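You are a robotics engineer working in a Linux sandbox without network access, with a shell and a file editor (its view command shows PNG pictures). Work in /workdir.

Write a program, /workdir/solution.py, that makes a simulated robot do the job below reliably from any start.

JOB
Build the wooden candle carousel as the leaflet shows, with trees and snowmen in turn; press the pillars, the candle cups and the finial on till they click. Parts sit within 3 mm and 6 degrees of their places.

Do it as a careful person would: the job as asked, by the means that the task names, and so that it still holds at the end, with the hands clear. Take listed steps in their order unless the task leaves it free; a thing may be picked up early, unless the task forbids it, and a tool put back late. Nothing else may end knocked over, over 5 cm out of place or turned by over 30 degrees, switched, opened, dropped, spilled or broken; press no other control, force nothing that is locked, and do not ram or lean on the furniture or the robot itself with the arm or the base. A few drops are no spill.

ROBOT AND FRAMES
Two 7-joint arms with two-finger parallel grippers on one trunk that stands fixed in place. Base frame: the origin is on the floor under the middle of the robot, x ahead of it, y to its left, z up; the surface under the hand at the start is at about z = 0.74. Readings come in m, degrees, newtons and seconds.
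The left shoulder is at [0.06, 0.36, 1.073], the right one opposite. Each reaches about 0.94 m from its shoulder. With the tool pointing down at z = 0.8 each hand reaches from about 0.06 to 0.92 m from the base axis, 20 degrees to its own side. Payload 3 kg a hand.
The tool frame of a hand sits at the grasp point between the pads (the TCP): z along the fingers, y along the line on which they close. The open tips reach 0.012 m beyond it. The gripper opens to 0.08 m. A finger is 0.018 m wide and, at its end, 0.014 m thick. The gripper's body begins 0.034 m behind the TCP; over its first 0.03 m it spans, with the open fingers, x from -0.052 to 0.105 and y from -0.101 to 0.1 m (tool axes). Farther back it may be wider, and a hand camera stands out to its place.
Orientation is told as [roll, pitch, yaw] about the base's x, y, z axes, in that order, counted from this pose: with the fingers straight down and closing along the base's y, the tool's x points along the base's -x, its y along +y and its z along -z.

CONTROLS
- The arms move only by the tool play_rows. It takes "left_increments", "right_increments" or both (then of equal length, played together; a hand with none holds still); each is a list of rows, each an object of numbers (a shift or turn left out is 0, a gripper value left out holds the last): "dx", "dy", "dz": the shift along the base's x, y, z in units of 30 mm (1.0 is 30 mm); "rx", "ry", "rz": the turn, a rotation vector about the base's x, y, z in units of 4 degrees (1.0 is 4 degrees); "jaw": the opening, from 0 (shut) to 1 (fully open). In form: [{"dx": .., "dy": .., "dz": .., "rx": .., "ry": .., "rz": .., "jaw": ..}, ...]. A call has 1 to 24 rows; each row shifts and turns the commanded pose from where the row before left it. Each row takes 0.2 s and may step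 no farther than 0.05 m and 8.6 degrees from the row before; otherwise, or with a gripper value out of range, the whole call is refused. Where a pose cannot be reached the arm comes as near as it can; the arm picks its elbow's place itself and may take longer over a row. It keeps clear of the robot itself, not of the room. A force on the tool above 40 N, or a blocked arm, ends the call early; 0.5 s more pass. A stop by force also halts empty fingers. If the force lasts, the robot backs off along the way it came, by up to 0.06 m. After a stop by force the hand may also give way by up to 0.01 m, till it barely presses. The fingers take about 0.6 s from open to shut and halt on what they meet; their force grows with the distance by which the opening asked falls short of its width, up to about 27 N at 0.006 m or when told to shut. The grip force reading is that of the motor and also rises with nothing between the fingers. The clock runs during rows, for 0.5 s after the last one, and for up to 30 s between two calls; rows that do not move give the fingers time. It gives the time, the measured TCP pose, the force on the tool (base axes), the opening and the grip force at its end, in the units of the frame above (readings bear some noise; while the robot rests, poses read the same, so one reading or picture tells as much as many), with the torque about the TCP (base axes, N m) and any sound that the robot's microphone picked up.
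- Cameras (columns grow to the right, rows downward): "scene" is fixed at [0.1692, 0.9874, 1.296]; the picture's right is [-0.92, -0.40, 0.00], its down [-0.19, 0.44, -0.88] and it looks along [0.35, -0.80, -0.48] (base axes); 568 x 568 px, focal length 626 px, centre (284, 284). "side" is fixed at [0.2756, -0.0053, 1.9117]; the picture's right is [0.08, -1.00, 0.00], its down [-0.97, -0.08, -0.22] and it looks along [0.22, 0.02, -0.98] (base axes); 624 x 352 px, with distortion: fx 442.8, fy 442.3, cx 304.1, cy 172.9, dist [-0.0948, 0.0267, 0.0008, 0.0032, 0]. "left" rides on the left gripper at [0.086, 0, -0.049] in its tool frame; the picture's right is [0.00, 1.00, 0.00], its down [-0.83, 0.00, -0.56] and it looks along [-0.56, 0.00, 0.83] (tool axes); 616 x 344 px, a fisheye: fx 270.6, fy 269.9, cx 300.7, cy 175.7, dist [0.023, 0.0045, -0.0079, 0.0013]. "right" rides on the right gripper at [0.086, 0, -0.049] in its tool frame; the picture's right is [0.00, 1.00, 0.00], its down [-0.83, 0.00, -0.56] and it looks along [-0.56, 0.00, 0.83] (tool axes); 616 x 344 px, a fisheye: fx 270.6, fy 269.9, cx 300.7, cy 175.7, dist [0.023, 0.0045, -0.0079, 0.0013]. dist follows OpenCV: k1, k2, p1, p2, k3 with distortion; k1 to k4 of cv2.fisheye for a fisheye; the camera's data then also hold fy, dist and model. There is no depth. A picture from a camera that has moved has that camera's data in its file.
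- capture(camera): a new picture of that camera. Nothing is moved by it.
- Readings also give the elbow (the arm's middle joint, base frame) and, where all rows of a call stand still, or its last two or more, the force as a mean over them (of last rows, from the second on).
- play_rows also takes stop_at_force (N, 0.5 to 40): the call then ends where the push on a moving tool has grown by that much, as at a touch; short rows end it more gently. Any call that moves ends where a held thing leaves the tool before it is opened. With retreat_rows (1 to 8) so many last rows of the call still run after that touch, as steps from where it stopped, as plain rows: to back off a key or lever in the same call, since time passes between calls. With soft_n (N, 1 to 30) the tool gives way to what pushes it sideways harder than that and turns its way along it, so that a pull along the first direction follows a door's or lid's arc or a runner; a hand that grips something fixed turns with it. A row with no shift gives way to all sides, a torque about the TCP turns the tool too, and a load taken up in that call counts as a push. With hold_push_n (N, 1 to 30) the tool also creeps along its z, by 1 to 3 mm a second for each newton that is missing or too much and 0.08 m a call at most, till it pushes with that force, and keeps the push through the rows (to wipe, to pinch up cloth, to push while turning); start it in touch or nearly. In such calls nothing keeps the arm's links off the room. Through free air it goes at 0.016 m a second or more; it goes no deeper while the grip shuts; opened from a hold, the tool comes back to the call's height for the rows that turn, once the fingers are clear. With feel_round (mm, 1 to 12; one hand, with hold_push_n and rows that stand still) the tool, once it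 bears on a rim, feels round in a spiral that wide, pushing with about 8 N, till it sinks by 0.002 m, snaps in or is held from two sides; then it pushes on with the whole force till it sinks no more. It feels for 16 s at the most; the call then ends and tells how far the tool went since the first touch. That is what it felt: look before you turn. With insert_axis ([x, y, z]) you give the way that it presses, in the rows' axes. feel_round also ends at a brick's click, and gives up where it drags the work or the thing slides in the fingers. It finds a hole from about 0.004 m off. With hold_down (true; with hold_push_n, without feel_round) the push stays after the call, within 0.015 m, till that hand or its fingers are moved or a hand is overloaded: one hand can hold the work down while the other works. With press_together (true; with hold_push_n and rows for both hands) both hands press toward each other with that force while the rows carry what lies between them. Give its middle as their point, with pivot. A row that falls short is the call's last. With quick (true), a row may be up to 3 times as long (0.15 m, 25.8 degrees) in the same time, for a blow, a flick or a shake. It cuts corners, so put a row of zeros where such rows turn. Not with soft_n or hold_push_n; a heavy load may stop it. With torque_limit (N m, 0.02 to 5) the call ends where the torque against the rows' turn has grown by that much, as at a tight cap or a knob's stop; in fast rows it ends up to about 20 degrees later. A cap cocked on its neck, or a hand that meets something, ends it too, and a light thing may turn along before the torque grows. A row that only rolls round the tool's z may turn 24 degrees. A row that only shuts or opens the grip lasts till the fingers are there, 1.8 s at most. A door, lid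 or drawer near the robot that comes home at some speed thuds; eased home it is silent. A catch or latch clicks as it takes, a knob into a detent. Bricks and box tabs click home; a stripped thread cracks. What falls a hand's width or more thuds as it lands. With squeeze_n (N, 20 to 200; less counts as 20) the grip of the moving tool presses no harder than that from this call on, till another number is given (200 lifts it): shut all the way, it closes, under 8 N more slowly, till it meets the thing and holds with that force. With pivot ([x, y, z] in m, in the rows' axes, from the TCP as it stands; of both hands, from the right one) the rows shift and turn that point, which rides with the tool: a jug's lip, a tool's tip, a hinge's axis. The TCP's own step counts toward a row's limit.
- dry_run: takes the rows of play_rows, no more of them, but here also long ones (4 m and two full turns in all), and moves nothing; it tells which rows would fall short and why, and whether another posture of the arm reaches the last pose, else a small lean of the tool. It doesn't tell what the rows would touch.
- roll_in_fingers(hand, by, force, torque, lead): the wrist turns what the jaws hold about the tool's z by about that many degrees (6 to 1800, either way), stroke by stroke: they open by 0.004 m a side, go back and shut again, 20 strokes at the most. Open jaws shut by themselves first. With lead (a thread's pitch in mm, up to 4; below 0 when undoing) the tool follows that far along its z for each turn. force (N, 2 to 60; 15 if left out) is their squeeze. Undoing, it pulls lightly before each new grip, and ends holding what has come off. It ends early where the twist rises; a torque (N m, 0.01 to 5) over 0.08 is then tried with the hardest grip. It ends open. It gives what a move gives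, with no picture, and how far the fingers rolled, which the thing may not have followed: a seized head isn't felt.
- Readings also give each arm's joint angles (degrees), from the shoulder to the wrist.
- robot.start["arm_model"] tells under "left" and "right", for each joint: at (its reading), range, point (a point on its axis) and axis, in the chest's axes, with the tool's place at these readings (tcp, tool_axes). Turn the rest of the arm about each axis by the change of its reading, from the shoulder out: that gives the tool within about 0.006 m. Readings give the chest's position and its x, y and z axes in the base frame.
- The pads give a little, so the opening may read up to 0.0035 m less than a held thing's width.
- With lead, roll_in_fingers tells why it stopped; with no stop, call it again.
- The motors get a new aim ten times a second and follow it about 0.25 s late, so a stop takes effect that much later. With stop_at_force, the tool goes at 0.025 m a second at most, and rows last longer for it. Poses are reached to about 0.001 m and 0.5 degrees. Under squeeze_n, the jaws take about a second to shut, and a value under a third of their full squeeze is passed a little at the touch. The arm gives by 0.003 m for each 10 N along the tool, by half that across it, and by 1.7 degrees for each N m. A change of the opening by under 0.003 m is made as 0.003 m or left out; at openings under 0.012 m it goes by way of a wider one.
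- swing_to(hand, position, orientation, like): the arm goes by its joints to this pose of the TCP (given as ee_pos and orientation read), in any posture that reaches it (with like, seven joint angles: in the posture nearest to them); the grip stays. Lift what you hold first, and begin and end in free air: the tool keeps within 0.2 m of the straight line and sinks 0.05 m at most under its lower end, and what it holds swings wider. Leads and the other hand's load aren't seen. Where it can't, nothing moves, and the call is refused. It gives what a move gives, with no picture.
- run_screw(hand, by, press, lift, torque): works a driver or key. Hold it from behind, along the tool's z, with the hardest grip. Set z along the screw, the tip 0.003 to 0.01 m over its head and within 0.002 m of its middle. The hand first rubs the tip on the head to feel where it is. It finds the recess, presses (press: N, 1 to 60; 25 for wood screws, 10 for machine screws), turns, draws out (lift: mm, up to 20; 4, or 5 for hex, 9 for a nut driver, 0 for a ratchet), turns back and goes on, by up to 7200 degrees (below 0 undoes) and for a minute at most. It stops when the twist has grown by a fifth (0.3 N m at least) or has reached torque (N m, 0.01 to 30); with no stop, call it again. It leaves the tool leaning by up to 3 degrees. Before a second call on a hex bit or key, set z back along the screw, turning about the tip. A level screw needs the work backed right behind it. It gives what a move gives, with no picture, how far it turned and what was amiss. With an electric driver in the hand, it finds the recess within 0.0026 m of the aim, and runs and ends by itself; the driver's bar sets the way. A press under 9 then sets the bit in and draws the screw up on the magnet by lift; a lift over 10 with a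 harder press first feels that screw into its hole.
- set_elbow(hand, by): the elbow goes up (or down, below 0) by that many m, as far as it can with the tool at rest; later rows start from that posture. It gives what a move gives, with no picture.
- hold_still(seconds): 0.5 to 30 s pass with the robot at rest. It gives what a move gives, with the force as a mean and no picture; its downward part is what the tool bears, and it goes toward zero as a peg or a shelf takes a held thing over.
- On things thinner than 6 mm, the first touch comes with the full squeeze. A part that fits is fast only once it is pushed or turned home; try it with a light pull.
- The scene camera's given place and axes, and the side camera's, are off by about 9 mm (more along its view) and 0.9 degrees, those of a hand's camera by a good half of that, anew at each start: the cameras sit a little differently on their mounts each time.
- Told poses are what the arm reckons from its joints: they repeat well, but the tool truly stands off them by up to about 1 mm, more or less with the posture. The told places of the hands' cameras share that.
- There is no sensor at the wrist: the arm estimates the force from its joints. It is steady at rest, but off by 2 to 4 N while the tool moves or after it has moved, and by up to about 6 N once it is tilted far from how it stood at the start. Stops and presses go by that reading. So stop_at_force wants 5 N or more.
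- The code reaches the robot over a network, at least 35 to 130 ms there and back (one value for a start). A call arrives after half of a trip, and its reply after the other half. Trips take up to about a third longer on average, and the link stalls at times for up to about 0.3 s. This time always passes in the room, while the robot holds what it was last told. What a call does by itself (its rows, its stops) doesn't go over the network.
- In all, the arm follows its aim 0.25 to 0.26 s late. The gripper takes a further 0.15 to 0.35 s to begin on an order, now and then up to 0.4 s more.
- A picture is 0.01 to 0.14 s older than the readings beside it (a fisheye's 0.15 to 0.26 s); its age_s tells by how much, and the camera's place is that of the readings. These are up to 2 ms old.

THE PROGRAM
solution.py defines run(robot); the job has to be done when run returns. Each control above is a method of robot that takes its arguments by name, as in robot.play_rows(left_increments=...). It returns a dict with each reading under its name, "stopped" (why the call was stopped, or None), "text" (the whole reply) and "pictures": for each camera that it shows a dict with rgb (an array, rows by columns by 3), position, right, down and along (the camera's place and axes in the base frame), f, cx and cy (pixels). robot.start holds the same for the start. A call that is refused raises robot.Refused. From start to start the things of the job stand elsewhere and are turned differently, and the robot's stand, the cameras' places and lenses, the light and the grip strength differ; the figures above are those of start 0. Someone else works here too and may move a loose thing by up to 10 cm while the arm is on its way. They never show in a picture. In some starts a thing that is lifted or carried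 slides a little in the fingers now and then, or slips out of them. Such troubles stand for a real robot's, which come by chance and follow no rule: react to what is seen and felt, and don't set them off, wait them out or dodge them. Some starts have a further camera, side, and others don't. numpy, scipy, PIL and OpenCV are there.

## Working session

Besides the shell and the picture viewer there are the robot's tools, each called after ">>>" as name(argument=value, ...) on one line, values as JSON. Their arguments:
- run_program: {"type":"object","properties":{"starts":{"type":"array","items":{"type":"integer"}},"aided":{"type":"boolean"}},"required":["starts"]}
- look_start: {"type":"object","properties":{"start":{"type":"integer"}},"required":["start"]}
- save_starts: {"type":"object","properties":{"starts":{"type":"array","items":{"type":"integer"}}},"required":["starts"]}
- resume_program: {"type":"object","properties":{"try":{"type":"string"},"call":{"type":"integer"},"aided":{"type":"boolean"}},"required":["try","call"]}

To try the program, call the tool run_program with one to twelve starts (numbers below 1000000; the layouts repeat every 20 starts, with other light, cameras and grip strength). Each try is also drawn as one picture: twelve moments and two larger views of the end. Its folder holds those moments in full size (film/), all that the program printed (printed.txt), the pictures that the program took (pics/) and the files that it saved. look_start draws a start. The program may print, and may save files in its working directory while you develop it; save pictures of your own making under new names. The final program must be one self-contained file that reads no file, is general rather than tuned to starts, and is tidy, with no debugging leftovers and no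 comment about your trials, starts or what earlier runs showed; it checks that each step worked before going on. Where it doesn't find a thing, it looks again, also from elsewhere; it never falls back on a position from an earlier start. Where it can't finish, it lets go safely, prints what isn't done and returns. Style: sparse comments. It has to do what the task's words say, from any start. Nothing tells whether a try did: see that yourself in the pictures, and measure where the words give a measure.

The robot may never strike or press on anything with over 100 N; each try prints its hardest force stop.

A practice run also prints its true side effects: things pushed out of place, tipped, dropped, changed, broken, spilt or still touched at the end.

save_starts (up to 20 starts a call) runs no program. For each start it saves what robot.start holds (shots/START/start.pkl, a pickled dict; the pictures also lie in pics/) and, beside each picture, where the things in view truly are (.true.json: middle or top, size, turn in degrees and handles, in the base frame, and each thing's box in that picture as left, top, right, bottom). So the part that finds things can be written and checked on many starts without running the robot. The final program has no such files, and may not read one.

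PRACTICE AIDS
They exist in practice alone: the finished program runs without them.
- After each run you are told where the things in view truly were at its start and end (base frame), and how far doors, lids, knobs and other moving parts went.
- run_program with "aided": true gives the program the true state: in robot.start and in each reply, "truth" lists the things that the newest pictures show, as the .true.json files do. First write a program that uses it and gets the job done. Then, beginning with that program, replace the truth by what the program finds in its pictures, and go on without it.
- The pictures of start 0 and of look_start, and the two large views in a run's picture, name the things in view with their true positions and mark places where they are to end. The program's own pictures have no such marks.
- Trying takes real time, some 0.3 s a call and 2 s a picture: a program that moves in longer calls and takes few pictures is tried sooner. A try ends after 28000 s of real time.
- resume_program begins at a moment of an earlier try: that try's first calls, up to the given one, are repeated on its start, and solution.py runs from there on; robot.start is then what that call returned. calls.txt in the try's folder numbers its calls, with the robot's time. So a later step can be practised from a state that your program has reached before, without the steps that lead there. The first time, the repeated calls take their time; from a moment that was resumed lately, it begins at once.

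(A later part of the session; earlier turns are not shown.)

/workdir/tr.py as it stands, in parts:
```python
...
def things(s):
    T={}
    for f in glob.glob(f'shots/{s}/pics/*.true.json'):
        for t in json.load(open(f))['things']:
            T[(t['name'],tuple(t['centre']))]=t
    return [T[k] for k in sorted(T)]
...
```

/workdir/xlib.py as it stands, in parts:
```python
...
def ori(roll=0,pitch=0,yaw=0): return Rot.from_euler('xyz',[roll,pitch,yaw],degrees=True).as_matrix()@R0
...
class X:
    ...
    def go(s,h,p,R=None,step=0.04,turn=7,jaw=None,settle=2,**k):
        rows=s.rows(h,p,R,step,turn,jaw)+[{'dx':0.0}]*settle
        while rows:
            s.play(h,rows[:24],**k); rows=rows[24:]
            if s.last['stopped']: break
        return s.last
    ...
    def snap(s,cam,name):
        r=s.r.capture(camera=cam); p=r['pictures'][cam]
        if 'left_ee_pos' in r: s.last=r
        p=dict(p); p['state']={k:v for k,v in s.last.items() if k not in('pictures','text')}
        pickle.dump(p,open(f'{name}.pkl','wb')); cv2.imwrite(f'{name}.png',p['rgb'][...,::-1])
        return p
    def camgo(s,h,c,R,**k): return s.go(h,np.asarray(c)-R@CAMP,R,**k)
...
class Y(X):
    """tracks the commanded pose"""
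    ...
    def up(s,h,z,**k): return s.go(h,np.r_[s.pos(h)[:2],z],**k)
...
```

```bash
cd /workdir; cat m1.py; cat m2.py; cat tr.py; cat mont.py; cat crop.py; diff xlib.py solution.py
```

```text
from off import *
np.set_printoptions(precision=2,suppress=True,linewidth=200)
R='runs/003_start7/'
names='x y yaw ztop thick ch rw pr ph rb br bh wr wh cr chh'.split()
def model(x):
    X,Y,yaw,zt,th,ch,rw,pr,ph,rb,br,bh,wr,wh,cr,chh=x[:16]
    c=np.array([X,Y,zt]); out=[([(0,-th),(0.108,-th),(0.108,-ch),(0.108-ch,0),(0,0)],c,I3),([(0,0),(wr,0),(wr,wh),(cr,wh),(cr,chh-0.001),(cr-0.001,chh),(0,chh)],c,I3)]
    for k in range(8):
        a=yaw+k*np.pi/4; r=rw if k%2 else rb
        out.append((peg(pr,ph,0.001) if k%2 else peg(br,bh,0.001),c+r*np.array([np.cos(a),np.sin(a),0]),I3))
    return out
if __name__=='__main__':
  for h in('left','right'):
    vs=[V(f) for f in sorted(glob.glob(R+f'base_{h}_*.pkl'))]
    x=np.r_[0.605,0.172,np.radians(93),0.761,0.012,0.002,0.068,0.003,0.01,0.09,0.003,0.01,0.014,0.002,0.003,0.022,np.zeros(6)]
    sig=np.r_[.003,.003,.03,.002,np.ones(12)*1e-5,[.005]*3,[.01]*3]
    x=fit(vs,lambda x:model(x)[:2],x,sig,Ls=(10,8,6,4,3),camfn=lambda x,k:x[16:],crease=False)
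    sig[4:16]=0.001; sig[[6,9]]=0.003
    x=fit(vs,model,x,sig,Ls=(5,4,3,2,2,1.5,1.5,1.5),camfn=lambda x,k:x[16:])
    print(dict(zip(names,(x[:16]*1000).round(2).tolist()))); print(x[16:]*1000, fit.sd[16:]*1000)
    np.save(f'cal7_{h}.npy',x)
    mont([draw(v,model(x),3) for v in vs[1:5]],2,f'v/{h}.jpg')
from off import *
import m1
np.set_printoptions(precision=2,suppress=True,linewidth=200)
R='runs/004_start7/'
cal={}
for h in('left','right'):
    vs=[V(f) for f in sorted(glob.glob(R+f'base_{h}_*.pkl'))]
    x=np.load(f'cal7_{h}.npy'); x[3:16]=[0.763,0.012,0.004,0.066,0.00275,0.01,0.088,0.00275,0.0095,0.012,0.003,0.0025,0.02]
    sig=np.r_[.003,.003,.03,.002,np.ones(12)*1e-5,[.005]*3,[.01]*3]; sig[[4,5,8,11,13,15]]=0.0005
    x=fit(vs,m1.model,x,sig,Ls=(3,2,2,1.5,1.5,1.5),camfn=lambda x,k:x[16:])
    print(dict(zip(m1.names,(x[:16]*1000).round(2).tolist()))); print(x[16:]*1000)
    cal[h]=x[16:]
pickle.dump(cal,open('cal7.pkl','wb'))
import json,glob,pickle,sys
def things(s):
    T={}
    for f in glob.glob(f'shots/{s}/pics/*.true.json'):
        for t in json.load(open(f))['things']:
            T[(t['name'],tuple(t['centre']))]=t
    return [T[k] for k in sorted(T)]
if __name__=='__main__':
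  for s in range(20):
    d=pickle.load(open(f'shots/{s}/start.pkl','rb'))
    print('==',s,d['left_ee_pos'],d['left_orientation'],d['right_ee_pos'],d['right_orientation'],d['chest position'],[ (c,p['rgb'].shape[:2],p['f']) for c,p in d['pictures'].items()], d['pictures']['scene']['position'])
    if s<3:
      for t in things(s): print('  ',{k:v for k,v in t.items() if k!='box'})
    else:
      print('  ','; '.join(f"{t['name'].split()[-1]} {t['centre'][0]:.2f},{t['centre'][1]:.2f}"+(f" yaw{t['yaw']:.0f} z{t['foot_top_z'][0]}" if t['name'].split()[-1] in('base','finial') else '') for t in things(s) if t['name'].split()[-1] not in ('candle',)))
import sys,cv2,numpy as np
def mont(files,cols,out,scale=1.0):
    ims=[cv2.imread(f) if isinstance(f,str) else f for f in files]
    ims=[cv2.resize(i,None,fx=scale,fy=scale,interpolation=cv2.INTER_AREA if scale<1 else cv2.INTER_CUBIC) for i in ims]
    h=max(i.shape[0] for i in ims); w=max(i.shape[1] for i in ims)
    rows=(len(ims)+cols-1)//cols
    M=np.zeros((rows*h,cols*w,3),np.uint8)
    for k,i in enumerate(ims):
        M[k//cols*h:k//cols*h+i.shape[0],k%cols*w:k%cols*w+i.shape[1]]=i
    cv2.imwrite(out,M)
if __name__=='__main__':
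    mont(sys.argv[4:],int(sys.argv[2]),sys.argv[1],float(sys.argv[3]))
import cv2,numpy as np,sys
from mont import mont
def crop(f,x0,y0,x1,y1,s,grid=True,flip=False):
    im=cv2.imread(f) if isinstance(f,str) else f
    c=cv2.resize(im[y0:y1,x0:x1],None,fx=s,fy=s,interpolation=cv2.INTER_CUBIC)
    if grid:
        for x in range((x0//10+1)*10,x1,10):
            X=int((x-x0+.5)*s); cv2.line(c,(X,0),(X,6),(255,255,0),1)
            if x%20==0: cv2.putText(c,str(x),(X-12,18),0,0.4,(255,255,0),1)
        for y in range((y0//10+1)*10,y1,10):
            Y=int((y-y0+.5)*s); cv2.line(c,(0,Y),(6,Y),(255,255,0),1)
            if y%20==0: cv2.putText(c,str(y),(8,Y+4),0,0.4,(255,255,0),1)
    return c
63a64,107
> def run(robot):
>     x=Y(robot); h='left'
>     x.go('right',[0.45,-0.35,1.1])
>     B=np.array([0.6049,0.1725])
>     x.pick(h,[0.7114,0.3746,0.7412+0.168],ori(0,0,0),zs=1.05); x.snap(h,'tt_grip')
>     x.up(h,0.7412+0.168+0.055); x.snap(h,'tt_lift')
>     x.go(h,np.r_[B,x.pos(h)[2]]); x.snap(h,'tt_over')
>     zs=0.766+0.168
>     for d in (0.004,0.003,0.002,0.0015,0.001,0.0):
>         print('offset',d)
>         x.go(h,np.r_[B+[0,d],zs+0.022]); x.touch(h,zs-0.002); print(x.last['stopped'], 'above seat',x.mpos(h)[2]-zs)
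>         if d>0: x.up(h,zs+0.025)
>     print(x.last['text'])
>     x.jaw(h,0.04); x.up(h,1.0); x.snap(h,'tt_on')
>     x.up(h,0.945); x.jaw(h,0); x.go(h,x.pos(h),ori(0,0,-10.3+20),turn=4); x.jaw(h,0.04); x.up(h,1.0); x.go(h,x.pos(h),ori());x.snap(h,'tt_on2')
>     robot.hold_still(seconds=5); x.snap(h,'tt_on3')
>     x.go(h,[0.5,0.55,1.05])
>     h='right'; B=np.array([0.60566,0.17208])
>     a=np.radians(20); f=np.array([np.cos(a),np.sin(a)])
>     R=ori(0,-35,20)
>     x.go(h,[0.45,-0.1,1.0],R)
>     x.pick(h,[0.4214,0.0154,0.7409+0.038],ori(0,-35,20),zs=0.9); x.snap(h,'sn_grip')
>     x.up(h,0.88); x.snap(h,'sn_lift')
>     zs=0.773+0.038
>     x.go(h,np.r_[B-f*0.032,0.88]); x.snap(h,'sn_over')
>     for d in (0.003,0.002,0.0015,0.001,0.0):
>         print('offset',d)
>         x.go(h,np.r_[B-f*(0.032+d),zs+0.014]); x.snap(h,f'sn_near{d}') if d in(0.003,0) else 0; x.touch(h,zs-0.002); print(x.last['stopped'], 'above seat',x.mpos(h)[2]-zs)
>         if d>0: x.up(h,zs+0.016)
>     x.snap(h,'sn_on'); x.jaw(h,0.034); x.go(h,x.pos(h)+np.r_[-f*0.04,0.04]); x.snap(h,'sn_on2')
>     x.up(h,1.0)
>     x.go(h,[0.6,-0.1,1.0],ori())
>     x.pick(h,[0.6587,-0.1722,0.748+0.108],ori(0,-8,0),zs=0.95); x.snap(h,'pi_grip')
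>     x.up(h,0.94); x.snap(h,'pi_lift')
>     a=np.radians(92.55-45); f=np.array([np.cos(a),np.sin(a)]); zs=0.762+0.108
>     x.up(h,1.02); x.go(h,np.r_[B-f*0.066,1.02],ori(0,-8,47.5)); x.up(h,zs+0.02); x.snap(h,'pi_over')
>     for d in (0.003,0.002,0.0015,0.001,0.0):
>         print('offset',d)
>         x.go(h,np.r_[B-f*(0.066+d),zs+0.014]); x.touch(h,zs-0.002); print(x.last['stopped'], 'above seat',x.mpos(h)[2]-zs)
>         if d>0: x.up(h,zs+0.016)
>     for F in (10,15,20,25,30):
>         x.touch(h,x.pos(h)[2]-0.015,F,0.002); print(F,x.last['stopped'], 'above seat',x.mpos(h)[2]-zs)
>     print(x.last['text'])
>     x.snap(h,'pi_on'); x.jaw(h,0.034); x.up(h,1.0);x.snap(h,'pi_on2')
```

```bash
cd /workdir/runs/005_start7; python3 ../../mont.py ../../v/a.jpg 3 1 tt_grip.png tt_lift.png tt_over.png tt_on.png tt_on2.png sn_grip.png sn_lift.png sn_over.png sn_near0.003.png sn_near0.0.png sn_on.png sn_on2.png;  python3 ../../mont.py ../../v/b.jpg 3 1 pi_grip.png pi_lift.png pi_over.png pi_on.png pi_on2.png
```

```text
(no output)
```

View /workdir/v/a.jpg

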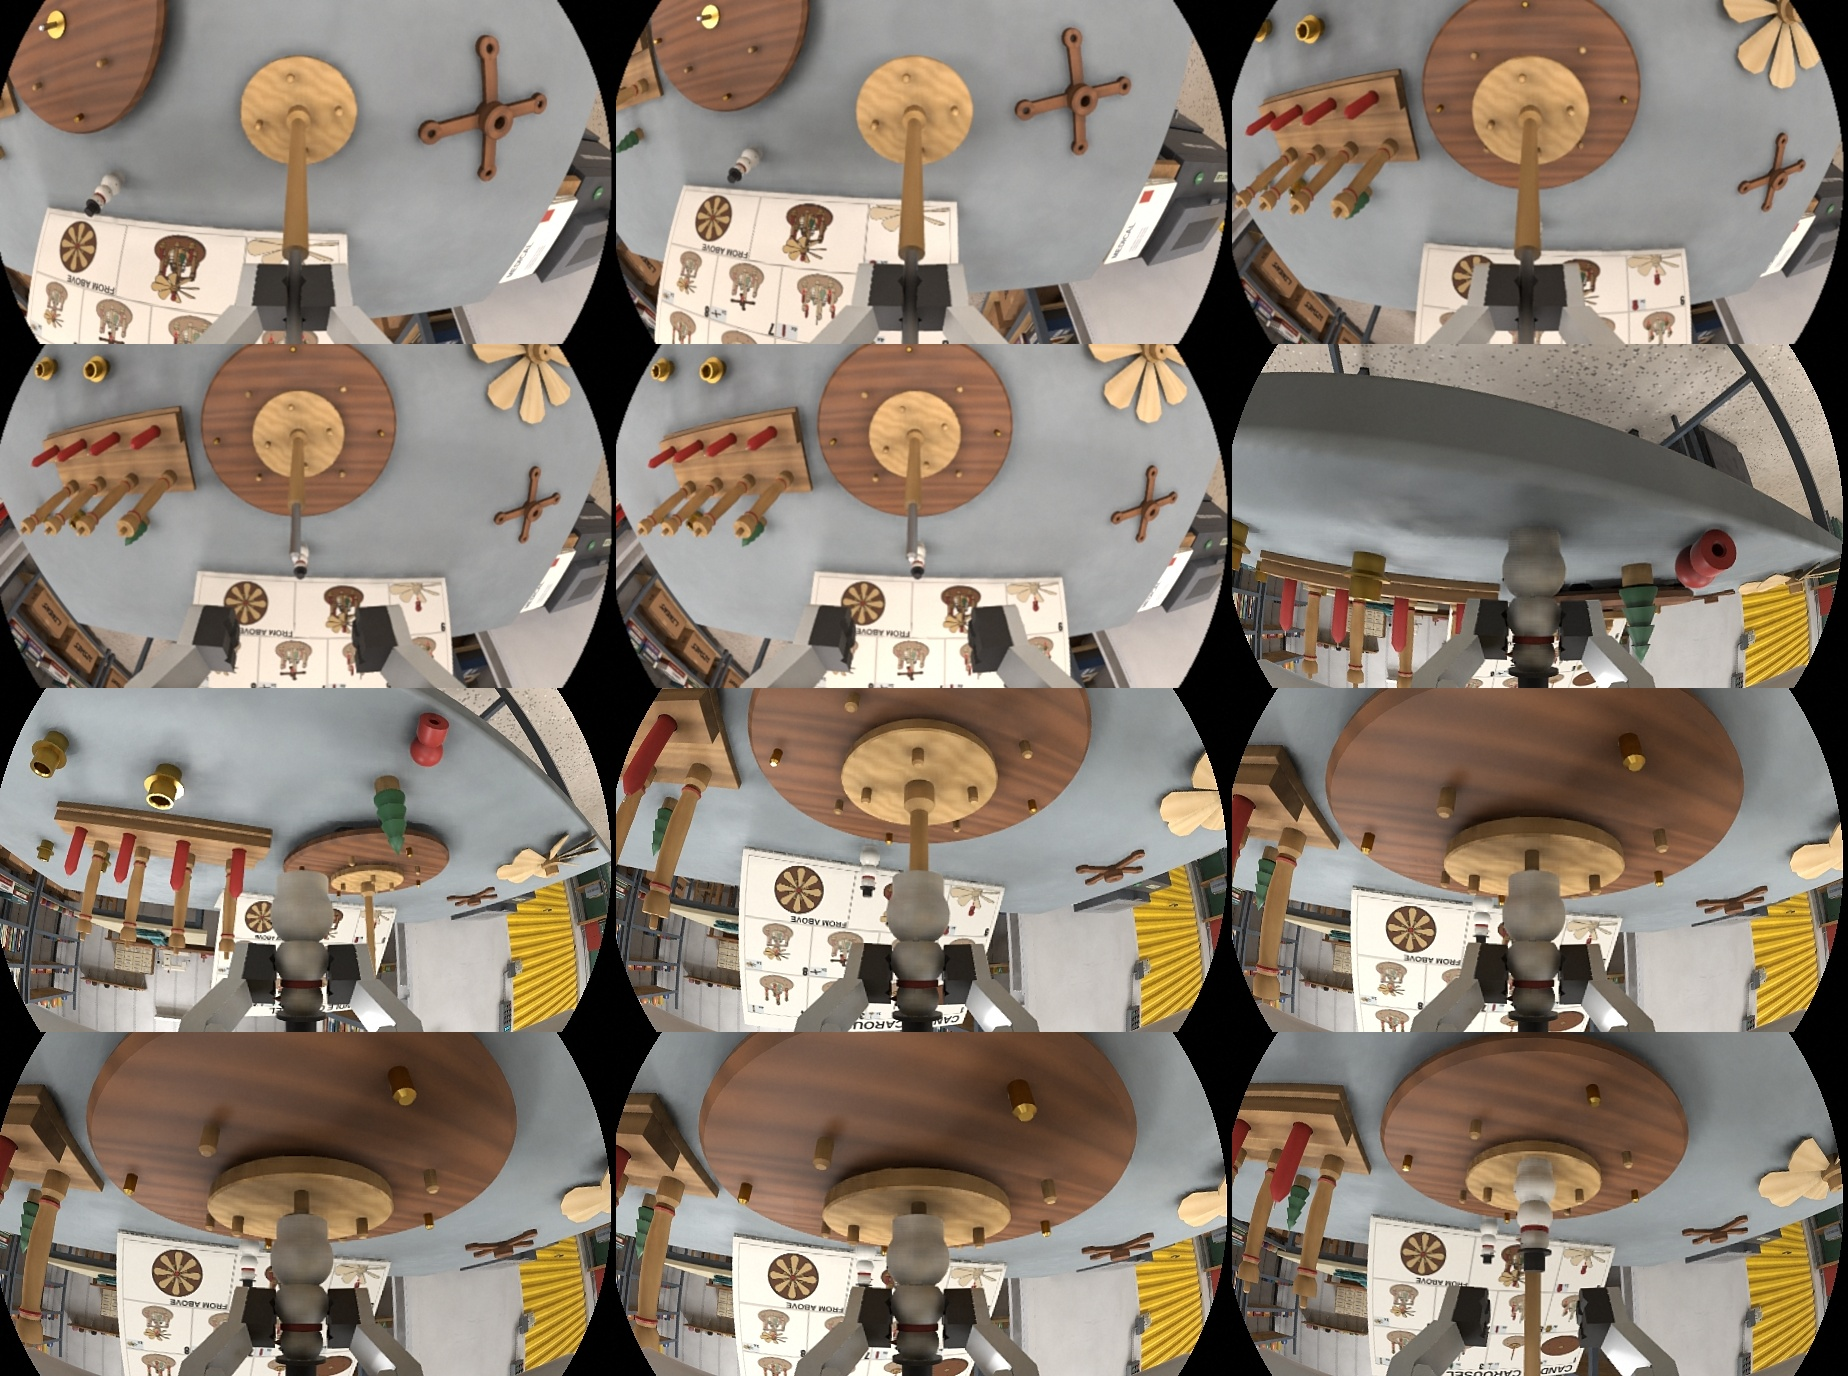

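View /workdir/v/b.jpg

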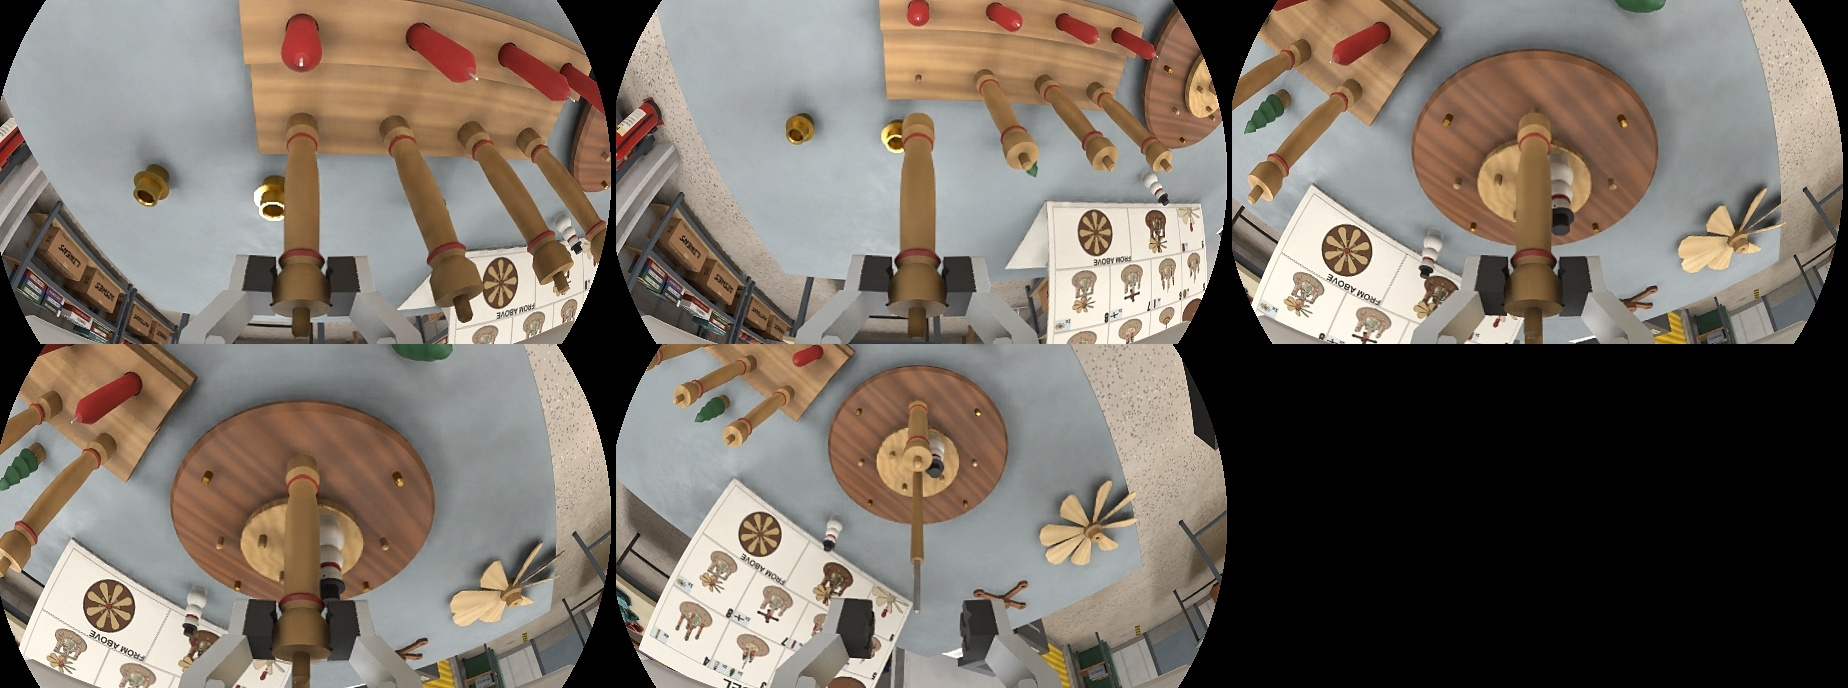

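```bash
cd /workdir; ls start0/pics shots/0 shots/0/pics; python3 mont.py v/a.jpg 2 1.4 start0/pics/000_scene.png start0/pics/000_side.png start0/pics/000_left.png start0/pics/000_right.png; cat runs/005_start7/calls.txt | head -20; tail -c 2500 runs/005_start7/printed.txt; python3 -c "
from tr import *
for t in things(0): print(t)
"
```

```text
shots/0:
pics
start.pkl

shots/0/pics:
000_left.json
000_left.png
000_left.true.json
000_right.json
000_right.png
000_right.true.json
000_scene.json
000_scene.png
000_scene.true.json
000_side.json
000_side.png
000_side.true.json

start0/pics:
000_left.json
000_left.png
000_right.json
000_right.png
000_scene.json
000_scene.png
000_side.json
000_side.png
1 2.2 s play_rows
2 2.9 s play_rows
3 4.5 s play_rows
4 6.2 s play_rows
5 7.4 s play_rows
6 7.5 s capture
7 8.9 s play_rows
8 8.9 s capture
9 11.1 s play_rows
10 11.2 s capture
11 12.4 s play_rows
12 13.8 s play_rows
13 15.0 s play_rows
14 16.1 s play_rows
15 17.5 s play_rows
16 18.7 s play_rows
17 19.8 s play_rows
18 22.4 s play_rows
19 23.6 s play_rows
20 24.8 s play_rows
03] [0.1, -8.3, 47.3] F [-0.2, 0.0, 0.7] T [0.19, 0.12, -0.19] w 0.019 39.4 {'stopped': "stopped in row 8 (right hand): the force on the tool changed by as much as was asked; the commanded pose now lies on the row's line, as far along as the tool got", 'stopped in row 8 (right hand)': "the force on the tool changed by as much as was asked; the commanded pose now lies on the row's line, as far along as the tool got"} []
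20 stopped in row 8 (right hand): the force on the tool changed by as much as was asked; the commanded pose now lies on the row's line, as far along as the tool got above seat 0.00029999999999996696
play 8 {'stop_at_force': 25} t 135.7 [0.5613, 0.123, 0.8702] [0.0, -8.2, 47.3] F [-1.7, -1.5, 1.7] T [0.3, 0.13, -0.19] w 0.019 40.0 {'stopped': "stopped in row 8 (right hand): the force on the tool changed by as much as was asked; the commanded pose now lies on the row's line, as far along as the tool got", 'stopped in row 8 (right hand)': "the force on the tool changed by as much as was asked; the commanded pose now lies on the row's line, as far along as the tool got"} []
25 stopped in row 8 (right hand): the force on the tool changed by as much as was asked; the commanded pose now lies on the row's line, as far along as the tool got above seat 0.00019999999999997797
play 8 {'stop_at_force': 30} t 137.9 [0.5616, 0.1232, 0.8702] [0.0, -8.6, 47.3] F [-6.4, -5.2, 28.1] T [0.13, 0.22, -0.15] w 0.019 39.6 {} []
30 None above seat 0.00019999999999997797
time_s: 137.9
left_ee_pos: [0.4991, 0.5496, 1.0503]
left_orientation: [-0.1, 0.0, -0.2]
left_ft_force: [-1.2, -1.3, 0.9]
left_torque: [-0.1, -0.19, 0.2]
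left_width: 0.0403
left_grip_force: 0.0
left_joint angles: [-7.5, -10.6, -15.3, 133.5, -3.2, 56.9, -21.0]
left_elbow: [0.077, 0.3841, 1.3981]
right_ee_pos: [0.5616, 0.1232, 0.8702]
right_orientation: [0.0, -8.6, 47.3]
right_ft_force: [-6.4, -5.2, 28.1]
right_torque: [0.13, 0.22, -0.15]
right_width: 0.019
right_grip_force: 39.6
right_joint angles: [-102.3, -44.5, 141.0, 97.6, 39.8, 42.9, -26.9]
right_elbow: [0.168, -0.1097, 1.254]
right joints allow a turn about the tool's z of: [160.0, -190.0]
chest position: [-0.0009, -0.0002, 1.0731]
chest axes: [[1.0, 0.0, 0.0007], [0.0, 1.0, 0.0003], [-0.0007, -0.0003, 1.0]]
play 1 {} t 140.0 [0.562, 0.1233, 0.8699] [0.0, -8.7, 47.3] F [0.1, 0.4, -0.7] T [0.27, 0.04, -0.17] w 0.0341 0.1 {} []
play 6 {} t 141.8 [0.5608, 0.123, 0.9996] [0.2, -8.3, 47.3] F [-0.2, -0.2, -0.2] T [0.12, 0.07, -0.15] w 0.0341 0.1 {} []
{'name': 'candle cup', 'centre': [0.332, -0.179, 0.754], 'size': [0.032, 0.032, 0.028], 'yaw': 172.0, 'tilt': 0, 'foot_top_z': [0.74, 0.768]}
{'name': 'candle cup', 'centre': [0.447, -0.188, 0.754], 'size': [0.032, 0.032, 0.028], 'yaw': 2.0, 'tilt': 0, 'foot_top_z': [0.74, 0.768], 'box': [53, -62, 95, -21]}
{'name': 'carousel base', 'centre': [0.538, 0.014, 0.761], 'size': [0.216, 0.216, 0.043], 'yaw': -95.0, 'tilt': 0, 'foot_top_z': [0.74, 0.783], 'box': [100, -106, 293, 80]}
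{'name': 'carousel fan', 'centre': [0.402, 0.396, 0.757], 'size': [0.2, 0.2, 0.034], 'yaw': 39.0, 'tilt': 0, 'foot_top_z': [0.74, 0.774], 'box': [413, -124, 580, 22]}
{'name': 'carousel pillar', 'centre': [0.581, -0.24, 0.81], 'size': [0.02, 0.02, 0.125], 'yaw': -96.0, 'tilt': 0, 'foot_top_z': [0.748, 0.873], 'box': [0, 35, 69, 81]}
{'name': 'carousel pillar', 'centre': [0.587, -0.18, 0.81], 'size': [0.02, 0.02, 0.125], 'yaw': -96.0, 'tilt': 0, 'foot_top_z': [0.748, 0.873], 'box': [24, 32, 97, 75]}
{'name': 'carousel top frame', 'centre': [0.656, 0.484, 0.751], 'size': [0.115, 0.115, 0.022], 'yaw': -122.0, 'tilt': 0, 'foot_top_z': [0.74, 0.762], 'box': [467, 29, 552, 136]}
{'name': 'carousel turntable', 'centre': [0.634, 0.27, 0.835], 'size': [0.094, 0.094, 0.191], 'yaw': 33.0, 'tilt': 0, 'foot_top_z': [0.74, 0.931], 'box': [364, 18, 485, 105]}
{'name': 'red candle', 'centre': [0.506, -0.353, 0.779], 'size': [0.014, 0.014, 0.063], 'yaw': -96.0, 'tilt': 0, 'foot_top_z': [0.748, 0.811], 'box': [9, 22, 18, 33]}
{'name': 'red candle', 'centre': [0.512, -0.293, 0.779], 'size': [0.014, 0.014, 0.063], 'yaw': -96.0, 'tilt': 0, 'foot_top_z': [0.748, 0.811], 'box': [7, 2, 41, 37]}
{'name': 'red candle', 'centre': [0.518, -0.234, 0.779], 'size': [0.014, 0.014, 0.063], 'yaw': -96.0, 'tilt': 0, 'foot_top_z': [0.748, 0.811], 'box': [22, -5, 64, 31]}
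{'name': 'red candle', 'centre': [0.524, -0.174, 0.779], 'size': [0.014, 0.014, 0.063], 'yaw': -96.0, 'tilt': 0, 'foot_top_z': [0.748, 0.811], 'box': [48, -12, 90, 22]}
{'name': 'wooden fir tree', 'centre': [0.346, -0.311, 0.771], 'size': [0.025, 0.025, 0.062], 'yaw': 138.0, 'tilt': 0, 'foot_top_z': [0.74, 0.802]}
{'name': 'wooden fir tree', 'centre': [0.686, -0.359, 0.771], 'size': [0.025, 0.025, 0.062], 'yaw': 129.0, 'tilt': 0, 'foot_top_z': [0.74, 0.802], 'box': [20, 108, 46, 129]}
{'name': 'wooden snowman', 'centre': [0.337, -0.073, 0.77], 'size': [0.024, 0.024, 0.061], 'yaw': -56.0, 'tilt': 0, 'foot_top_z': [0.74, 0.801]}
{'name': 'wooden snowman', 'centre': [0.685, -0.229, 0.77], 'size': [0.024, 0.024, 0.061], 'yaw': 179.0, 'tilt': 0, 'foot_top_z': [0.74, 0.801], 'box': [58, 98, 90, 123]}
```

View /workdir/v/a.jpg

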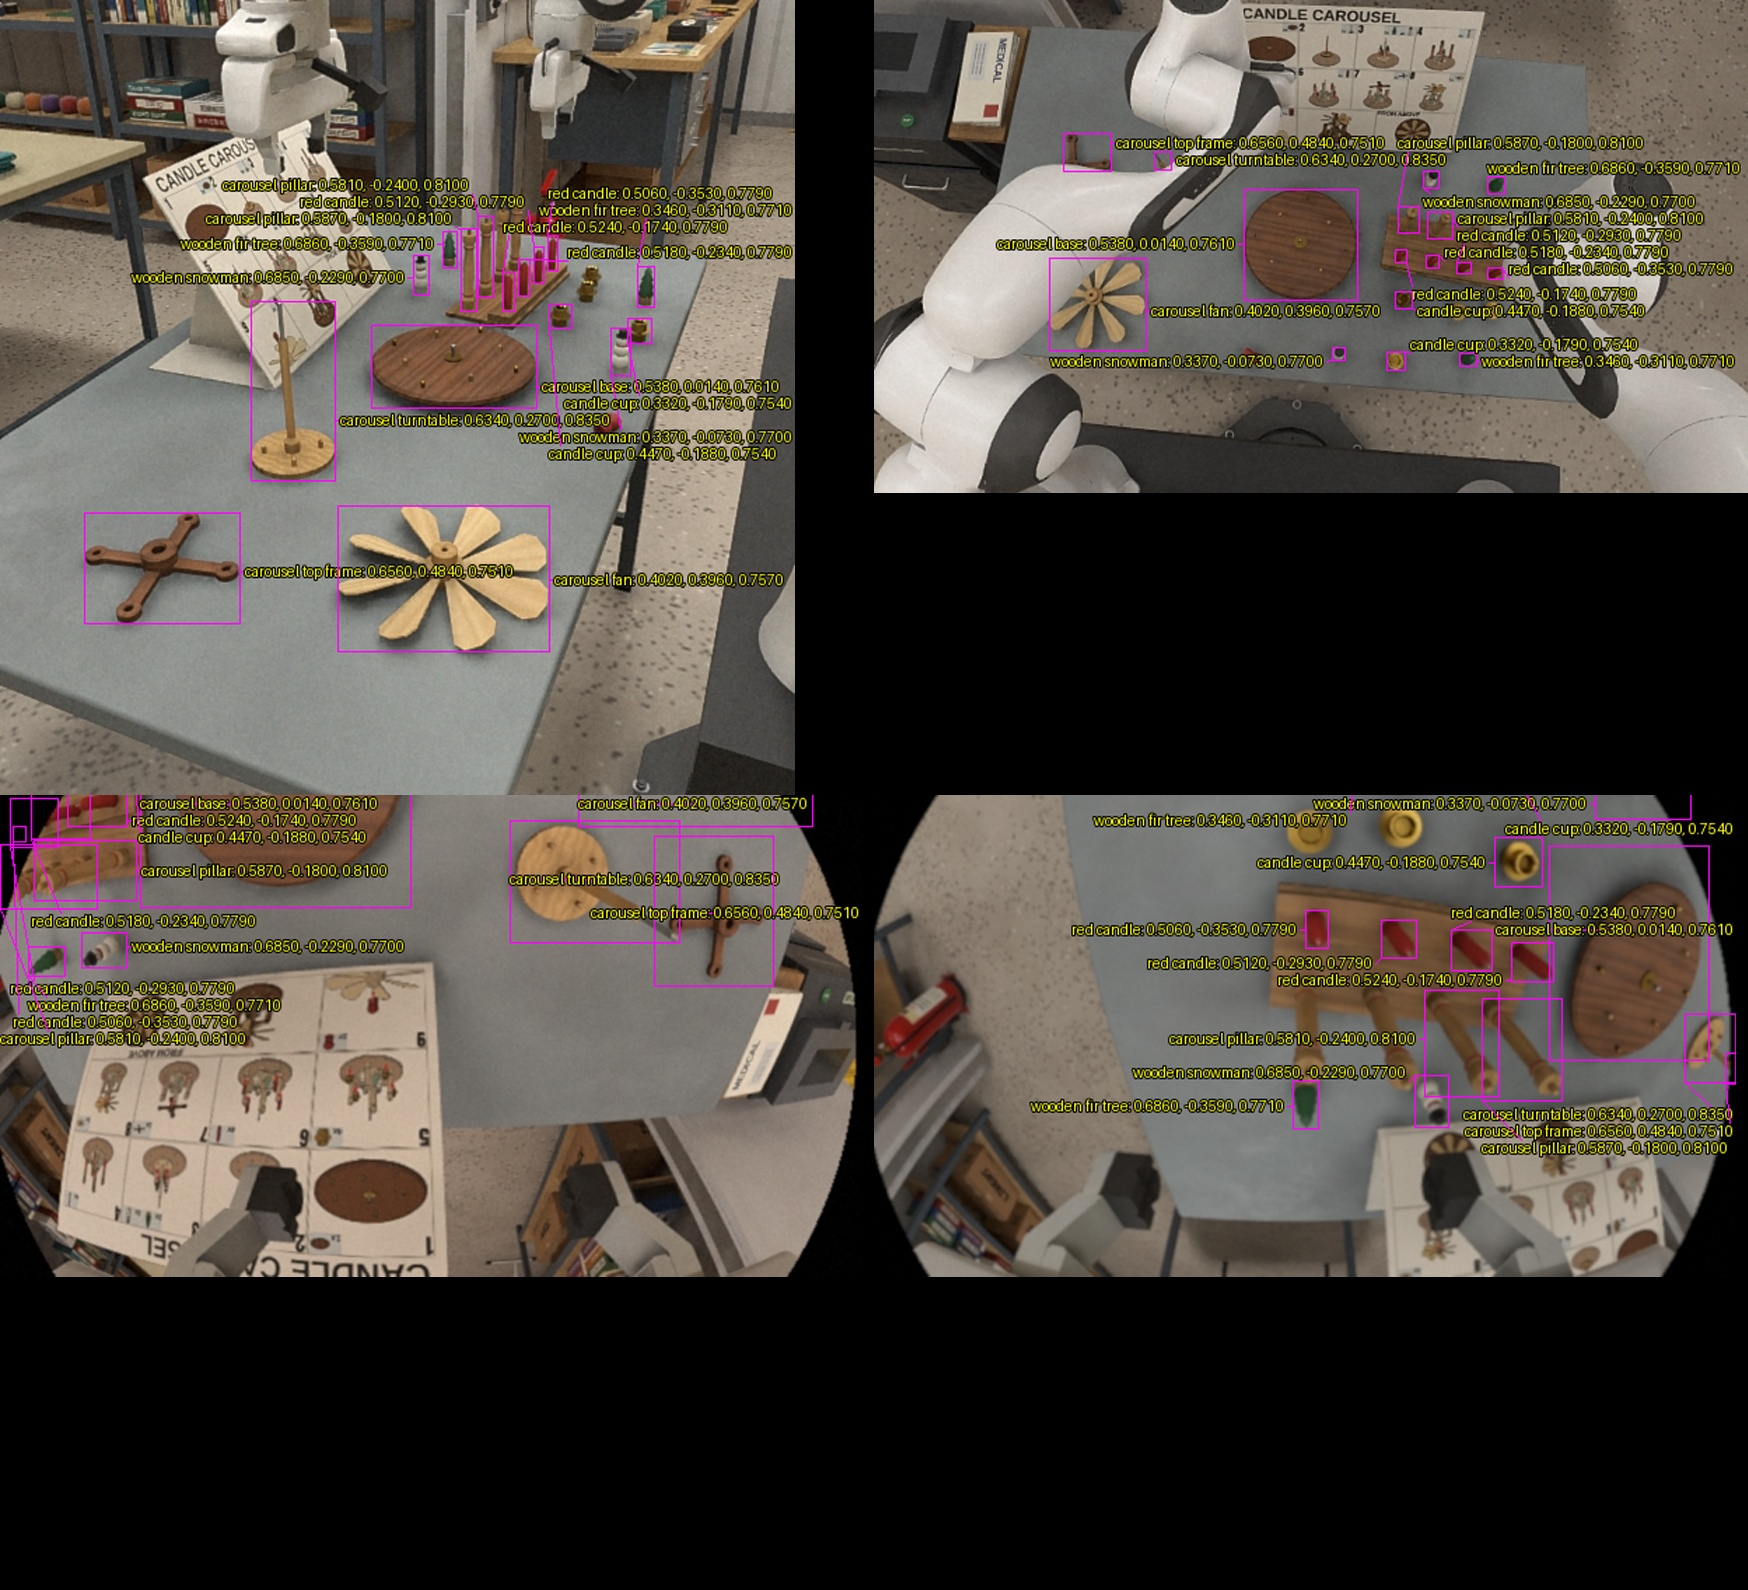

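```bash
cd /workdir; python3 - <<'E'
import pickle
d=pickle.load(open('shots/7/start.pkl','rb'))
import json
print(json.dumps(d['arm_model'])[:3500])
print([k for k in d])
E
cat xlib.py > solution.py; cat >> solution.py <<'E'
VIEWS={'right':[(0.35,-0.38,0,10),(0.62,-0.42,80,5),(0.58,-0.2,0,25),(0.60,-0.02,-70,15),(0.36,-0.08,0,10)],
       'left':[(0.35,0.55,0,15),(0.62,0.58,-80,5),(0.58,0.38,0,25),(0.58,0.15,70,15),(0.36,0.20,0,10)]}
PARK={'left':(0.28,0.62,1.15),'right':(0.28,-0.62,1.15)}
def run(robot):
    x=Y(robot)
    x.show=lambda h,t='':print(h,x.last[h+'_joint angles'],x.last[h+'_elbow'],x.last['stopped'],[k for k in x.last if 'reach' in k])
    for h in PARK: x.up(h,1.12,settle=0)
    x.go('left',PARK['left'],settle=0)
    for h in ('right','left'):
        for i,(a,b,yaw,p) in enumerate(VIEWS[h]):
            x.camgo(h,(a,b,1.15),ori(0,p,yaw)); x.snap(h,f'sv_{h}_{i}')
        x.go(h,PARK[h],ori(),settle=0)
E
```

```text
{"left": {"at": [3.62, 3.07, 3.03, 121.21, -0.18, 55.7, 6.81], "range": [[-164.0, 164.0], [-99.0, 99.0], [-164.0, 164.0], [6.0, 174.0], [-164.0, 164.0], [-33.0, 179.0], [-209.0, 119.0]], "point": [[0.06, 0.36, 0.0], [0.06, 0.36, 0.0], [0.0769, 0.3589, 0.3155], [0.1587, 0.3494, 0.3111], [0.52, 0.3069, 0.1631], [0.52, 0.3069, 0.1631], [0.6074, 0.2965, 0.0561]], "axis": [[0.0, 0.0, -1.0], [0.0631, 0.998, 0.0], [-0.0534, 0.0034, -0.9986], [0.1158, 0.9933, -0.0028], [-0.8206, 0.0972, 0.5632], [0.1175, 0.9931, -0.0003], [-0.0005, 0.0004, 1.0]], "slides": [false, false, false, false, false, false, false], "tcp": [0.6075, 0.2964, -0.0439], "tool_axes": [[-1.0, -0.0011, -0.0005], [-0.0011, 1.0, -0.0004], [0.0005, -0.0004, -1.0]]}, "right": {"at": [11.43, 2.96, 4.76, 115.41, -0.28, 61.63, 16.37], "range": [[-164.0, 164.0], [-99.0, 99.0], [-164.0, 164.0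], [6.0, 174.0], [-164.0, 164.0], [-33.0, 179.0], [-209.0, 119.0]], "point": [[0.06, -0.36, 0.0], [0.06, -0.36, 0.0], [0.076, -0.3568, 0.3156], [0.1551, -0.3338, 0.3113], [0.5171, -0.2282, 0.2016], [0.5171, -0.2282, 0.2016], [0.6016, -0.2035, 0.0946]], "axis": [[0.0, 0.0, 1.0], [-0.1982, 0.9802, 0.0], [0.0506, 0.0102, 0.9987], [-0.2787, 0.9604, 0.0043], [0.8446, 0.2472, -0.4749], [-0.2809, 0.9597, 0.0], [0.0003, 0.0001, -1.0]], "slides": [false, false, false, false, false, false, false], "tcp": [0.6017, -0.2035, -0.0054], "tool_axes": [[-1.0, 0.0009, -0.0003], [0.0009, 1.0, 0.0001], [0.0003, 0.0001, -1.0]]}}
['stopped', 'text', 'time_s', 'left_ee_pos', 'left_orientation', 'left_ft_force', 'left_torque', 'left_width', 'left_grip_force', 'left_joint angles', 'left_elbow', 'right_ee_pos', 'right_orientation', 'right_ft_force', 'right_torque', 'right_width', 'right_grip_force', 'right_joint angles', 'right_elbow', 'chest position', 'chest axes', 'pictures', 'arm_model']
```

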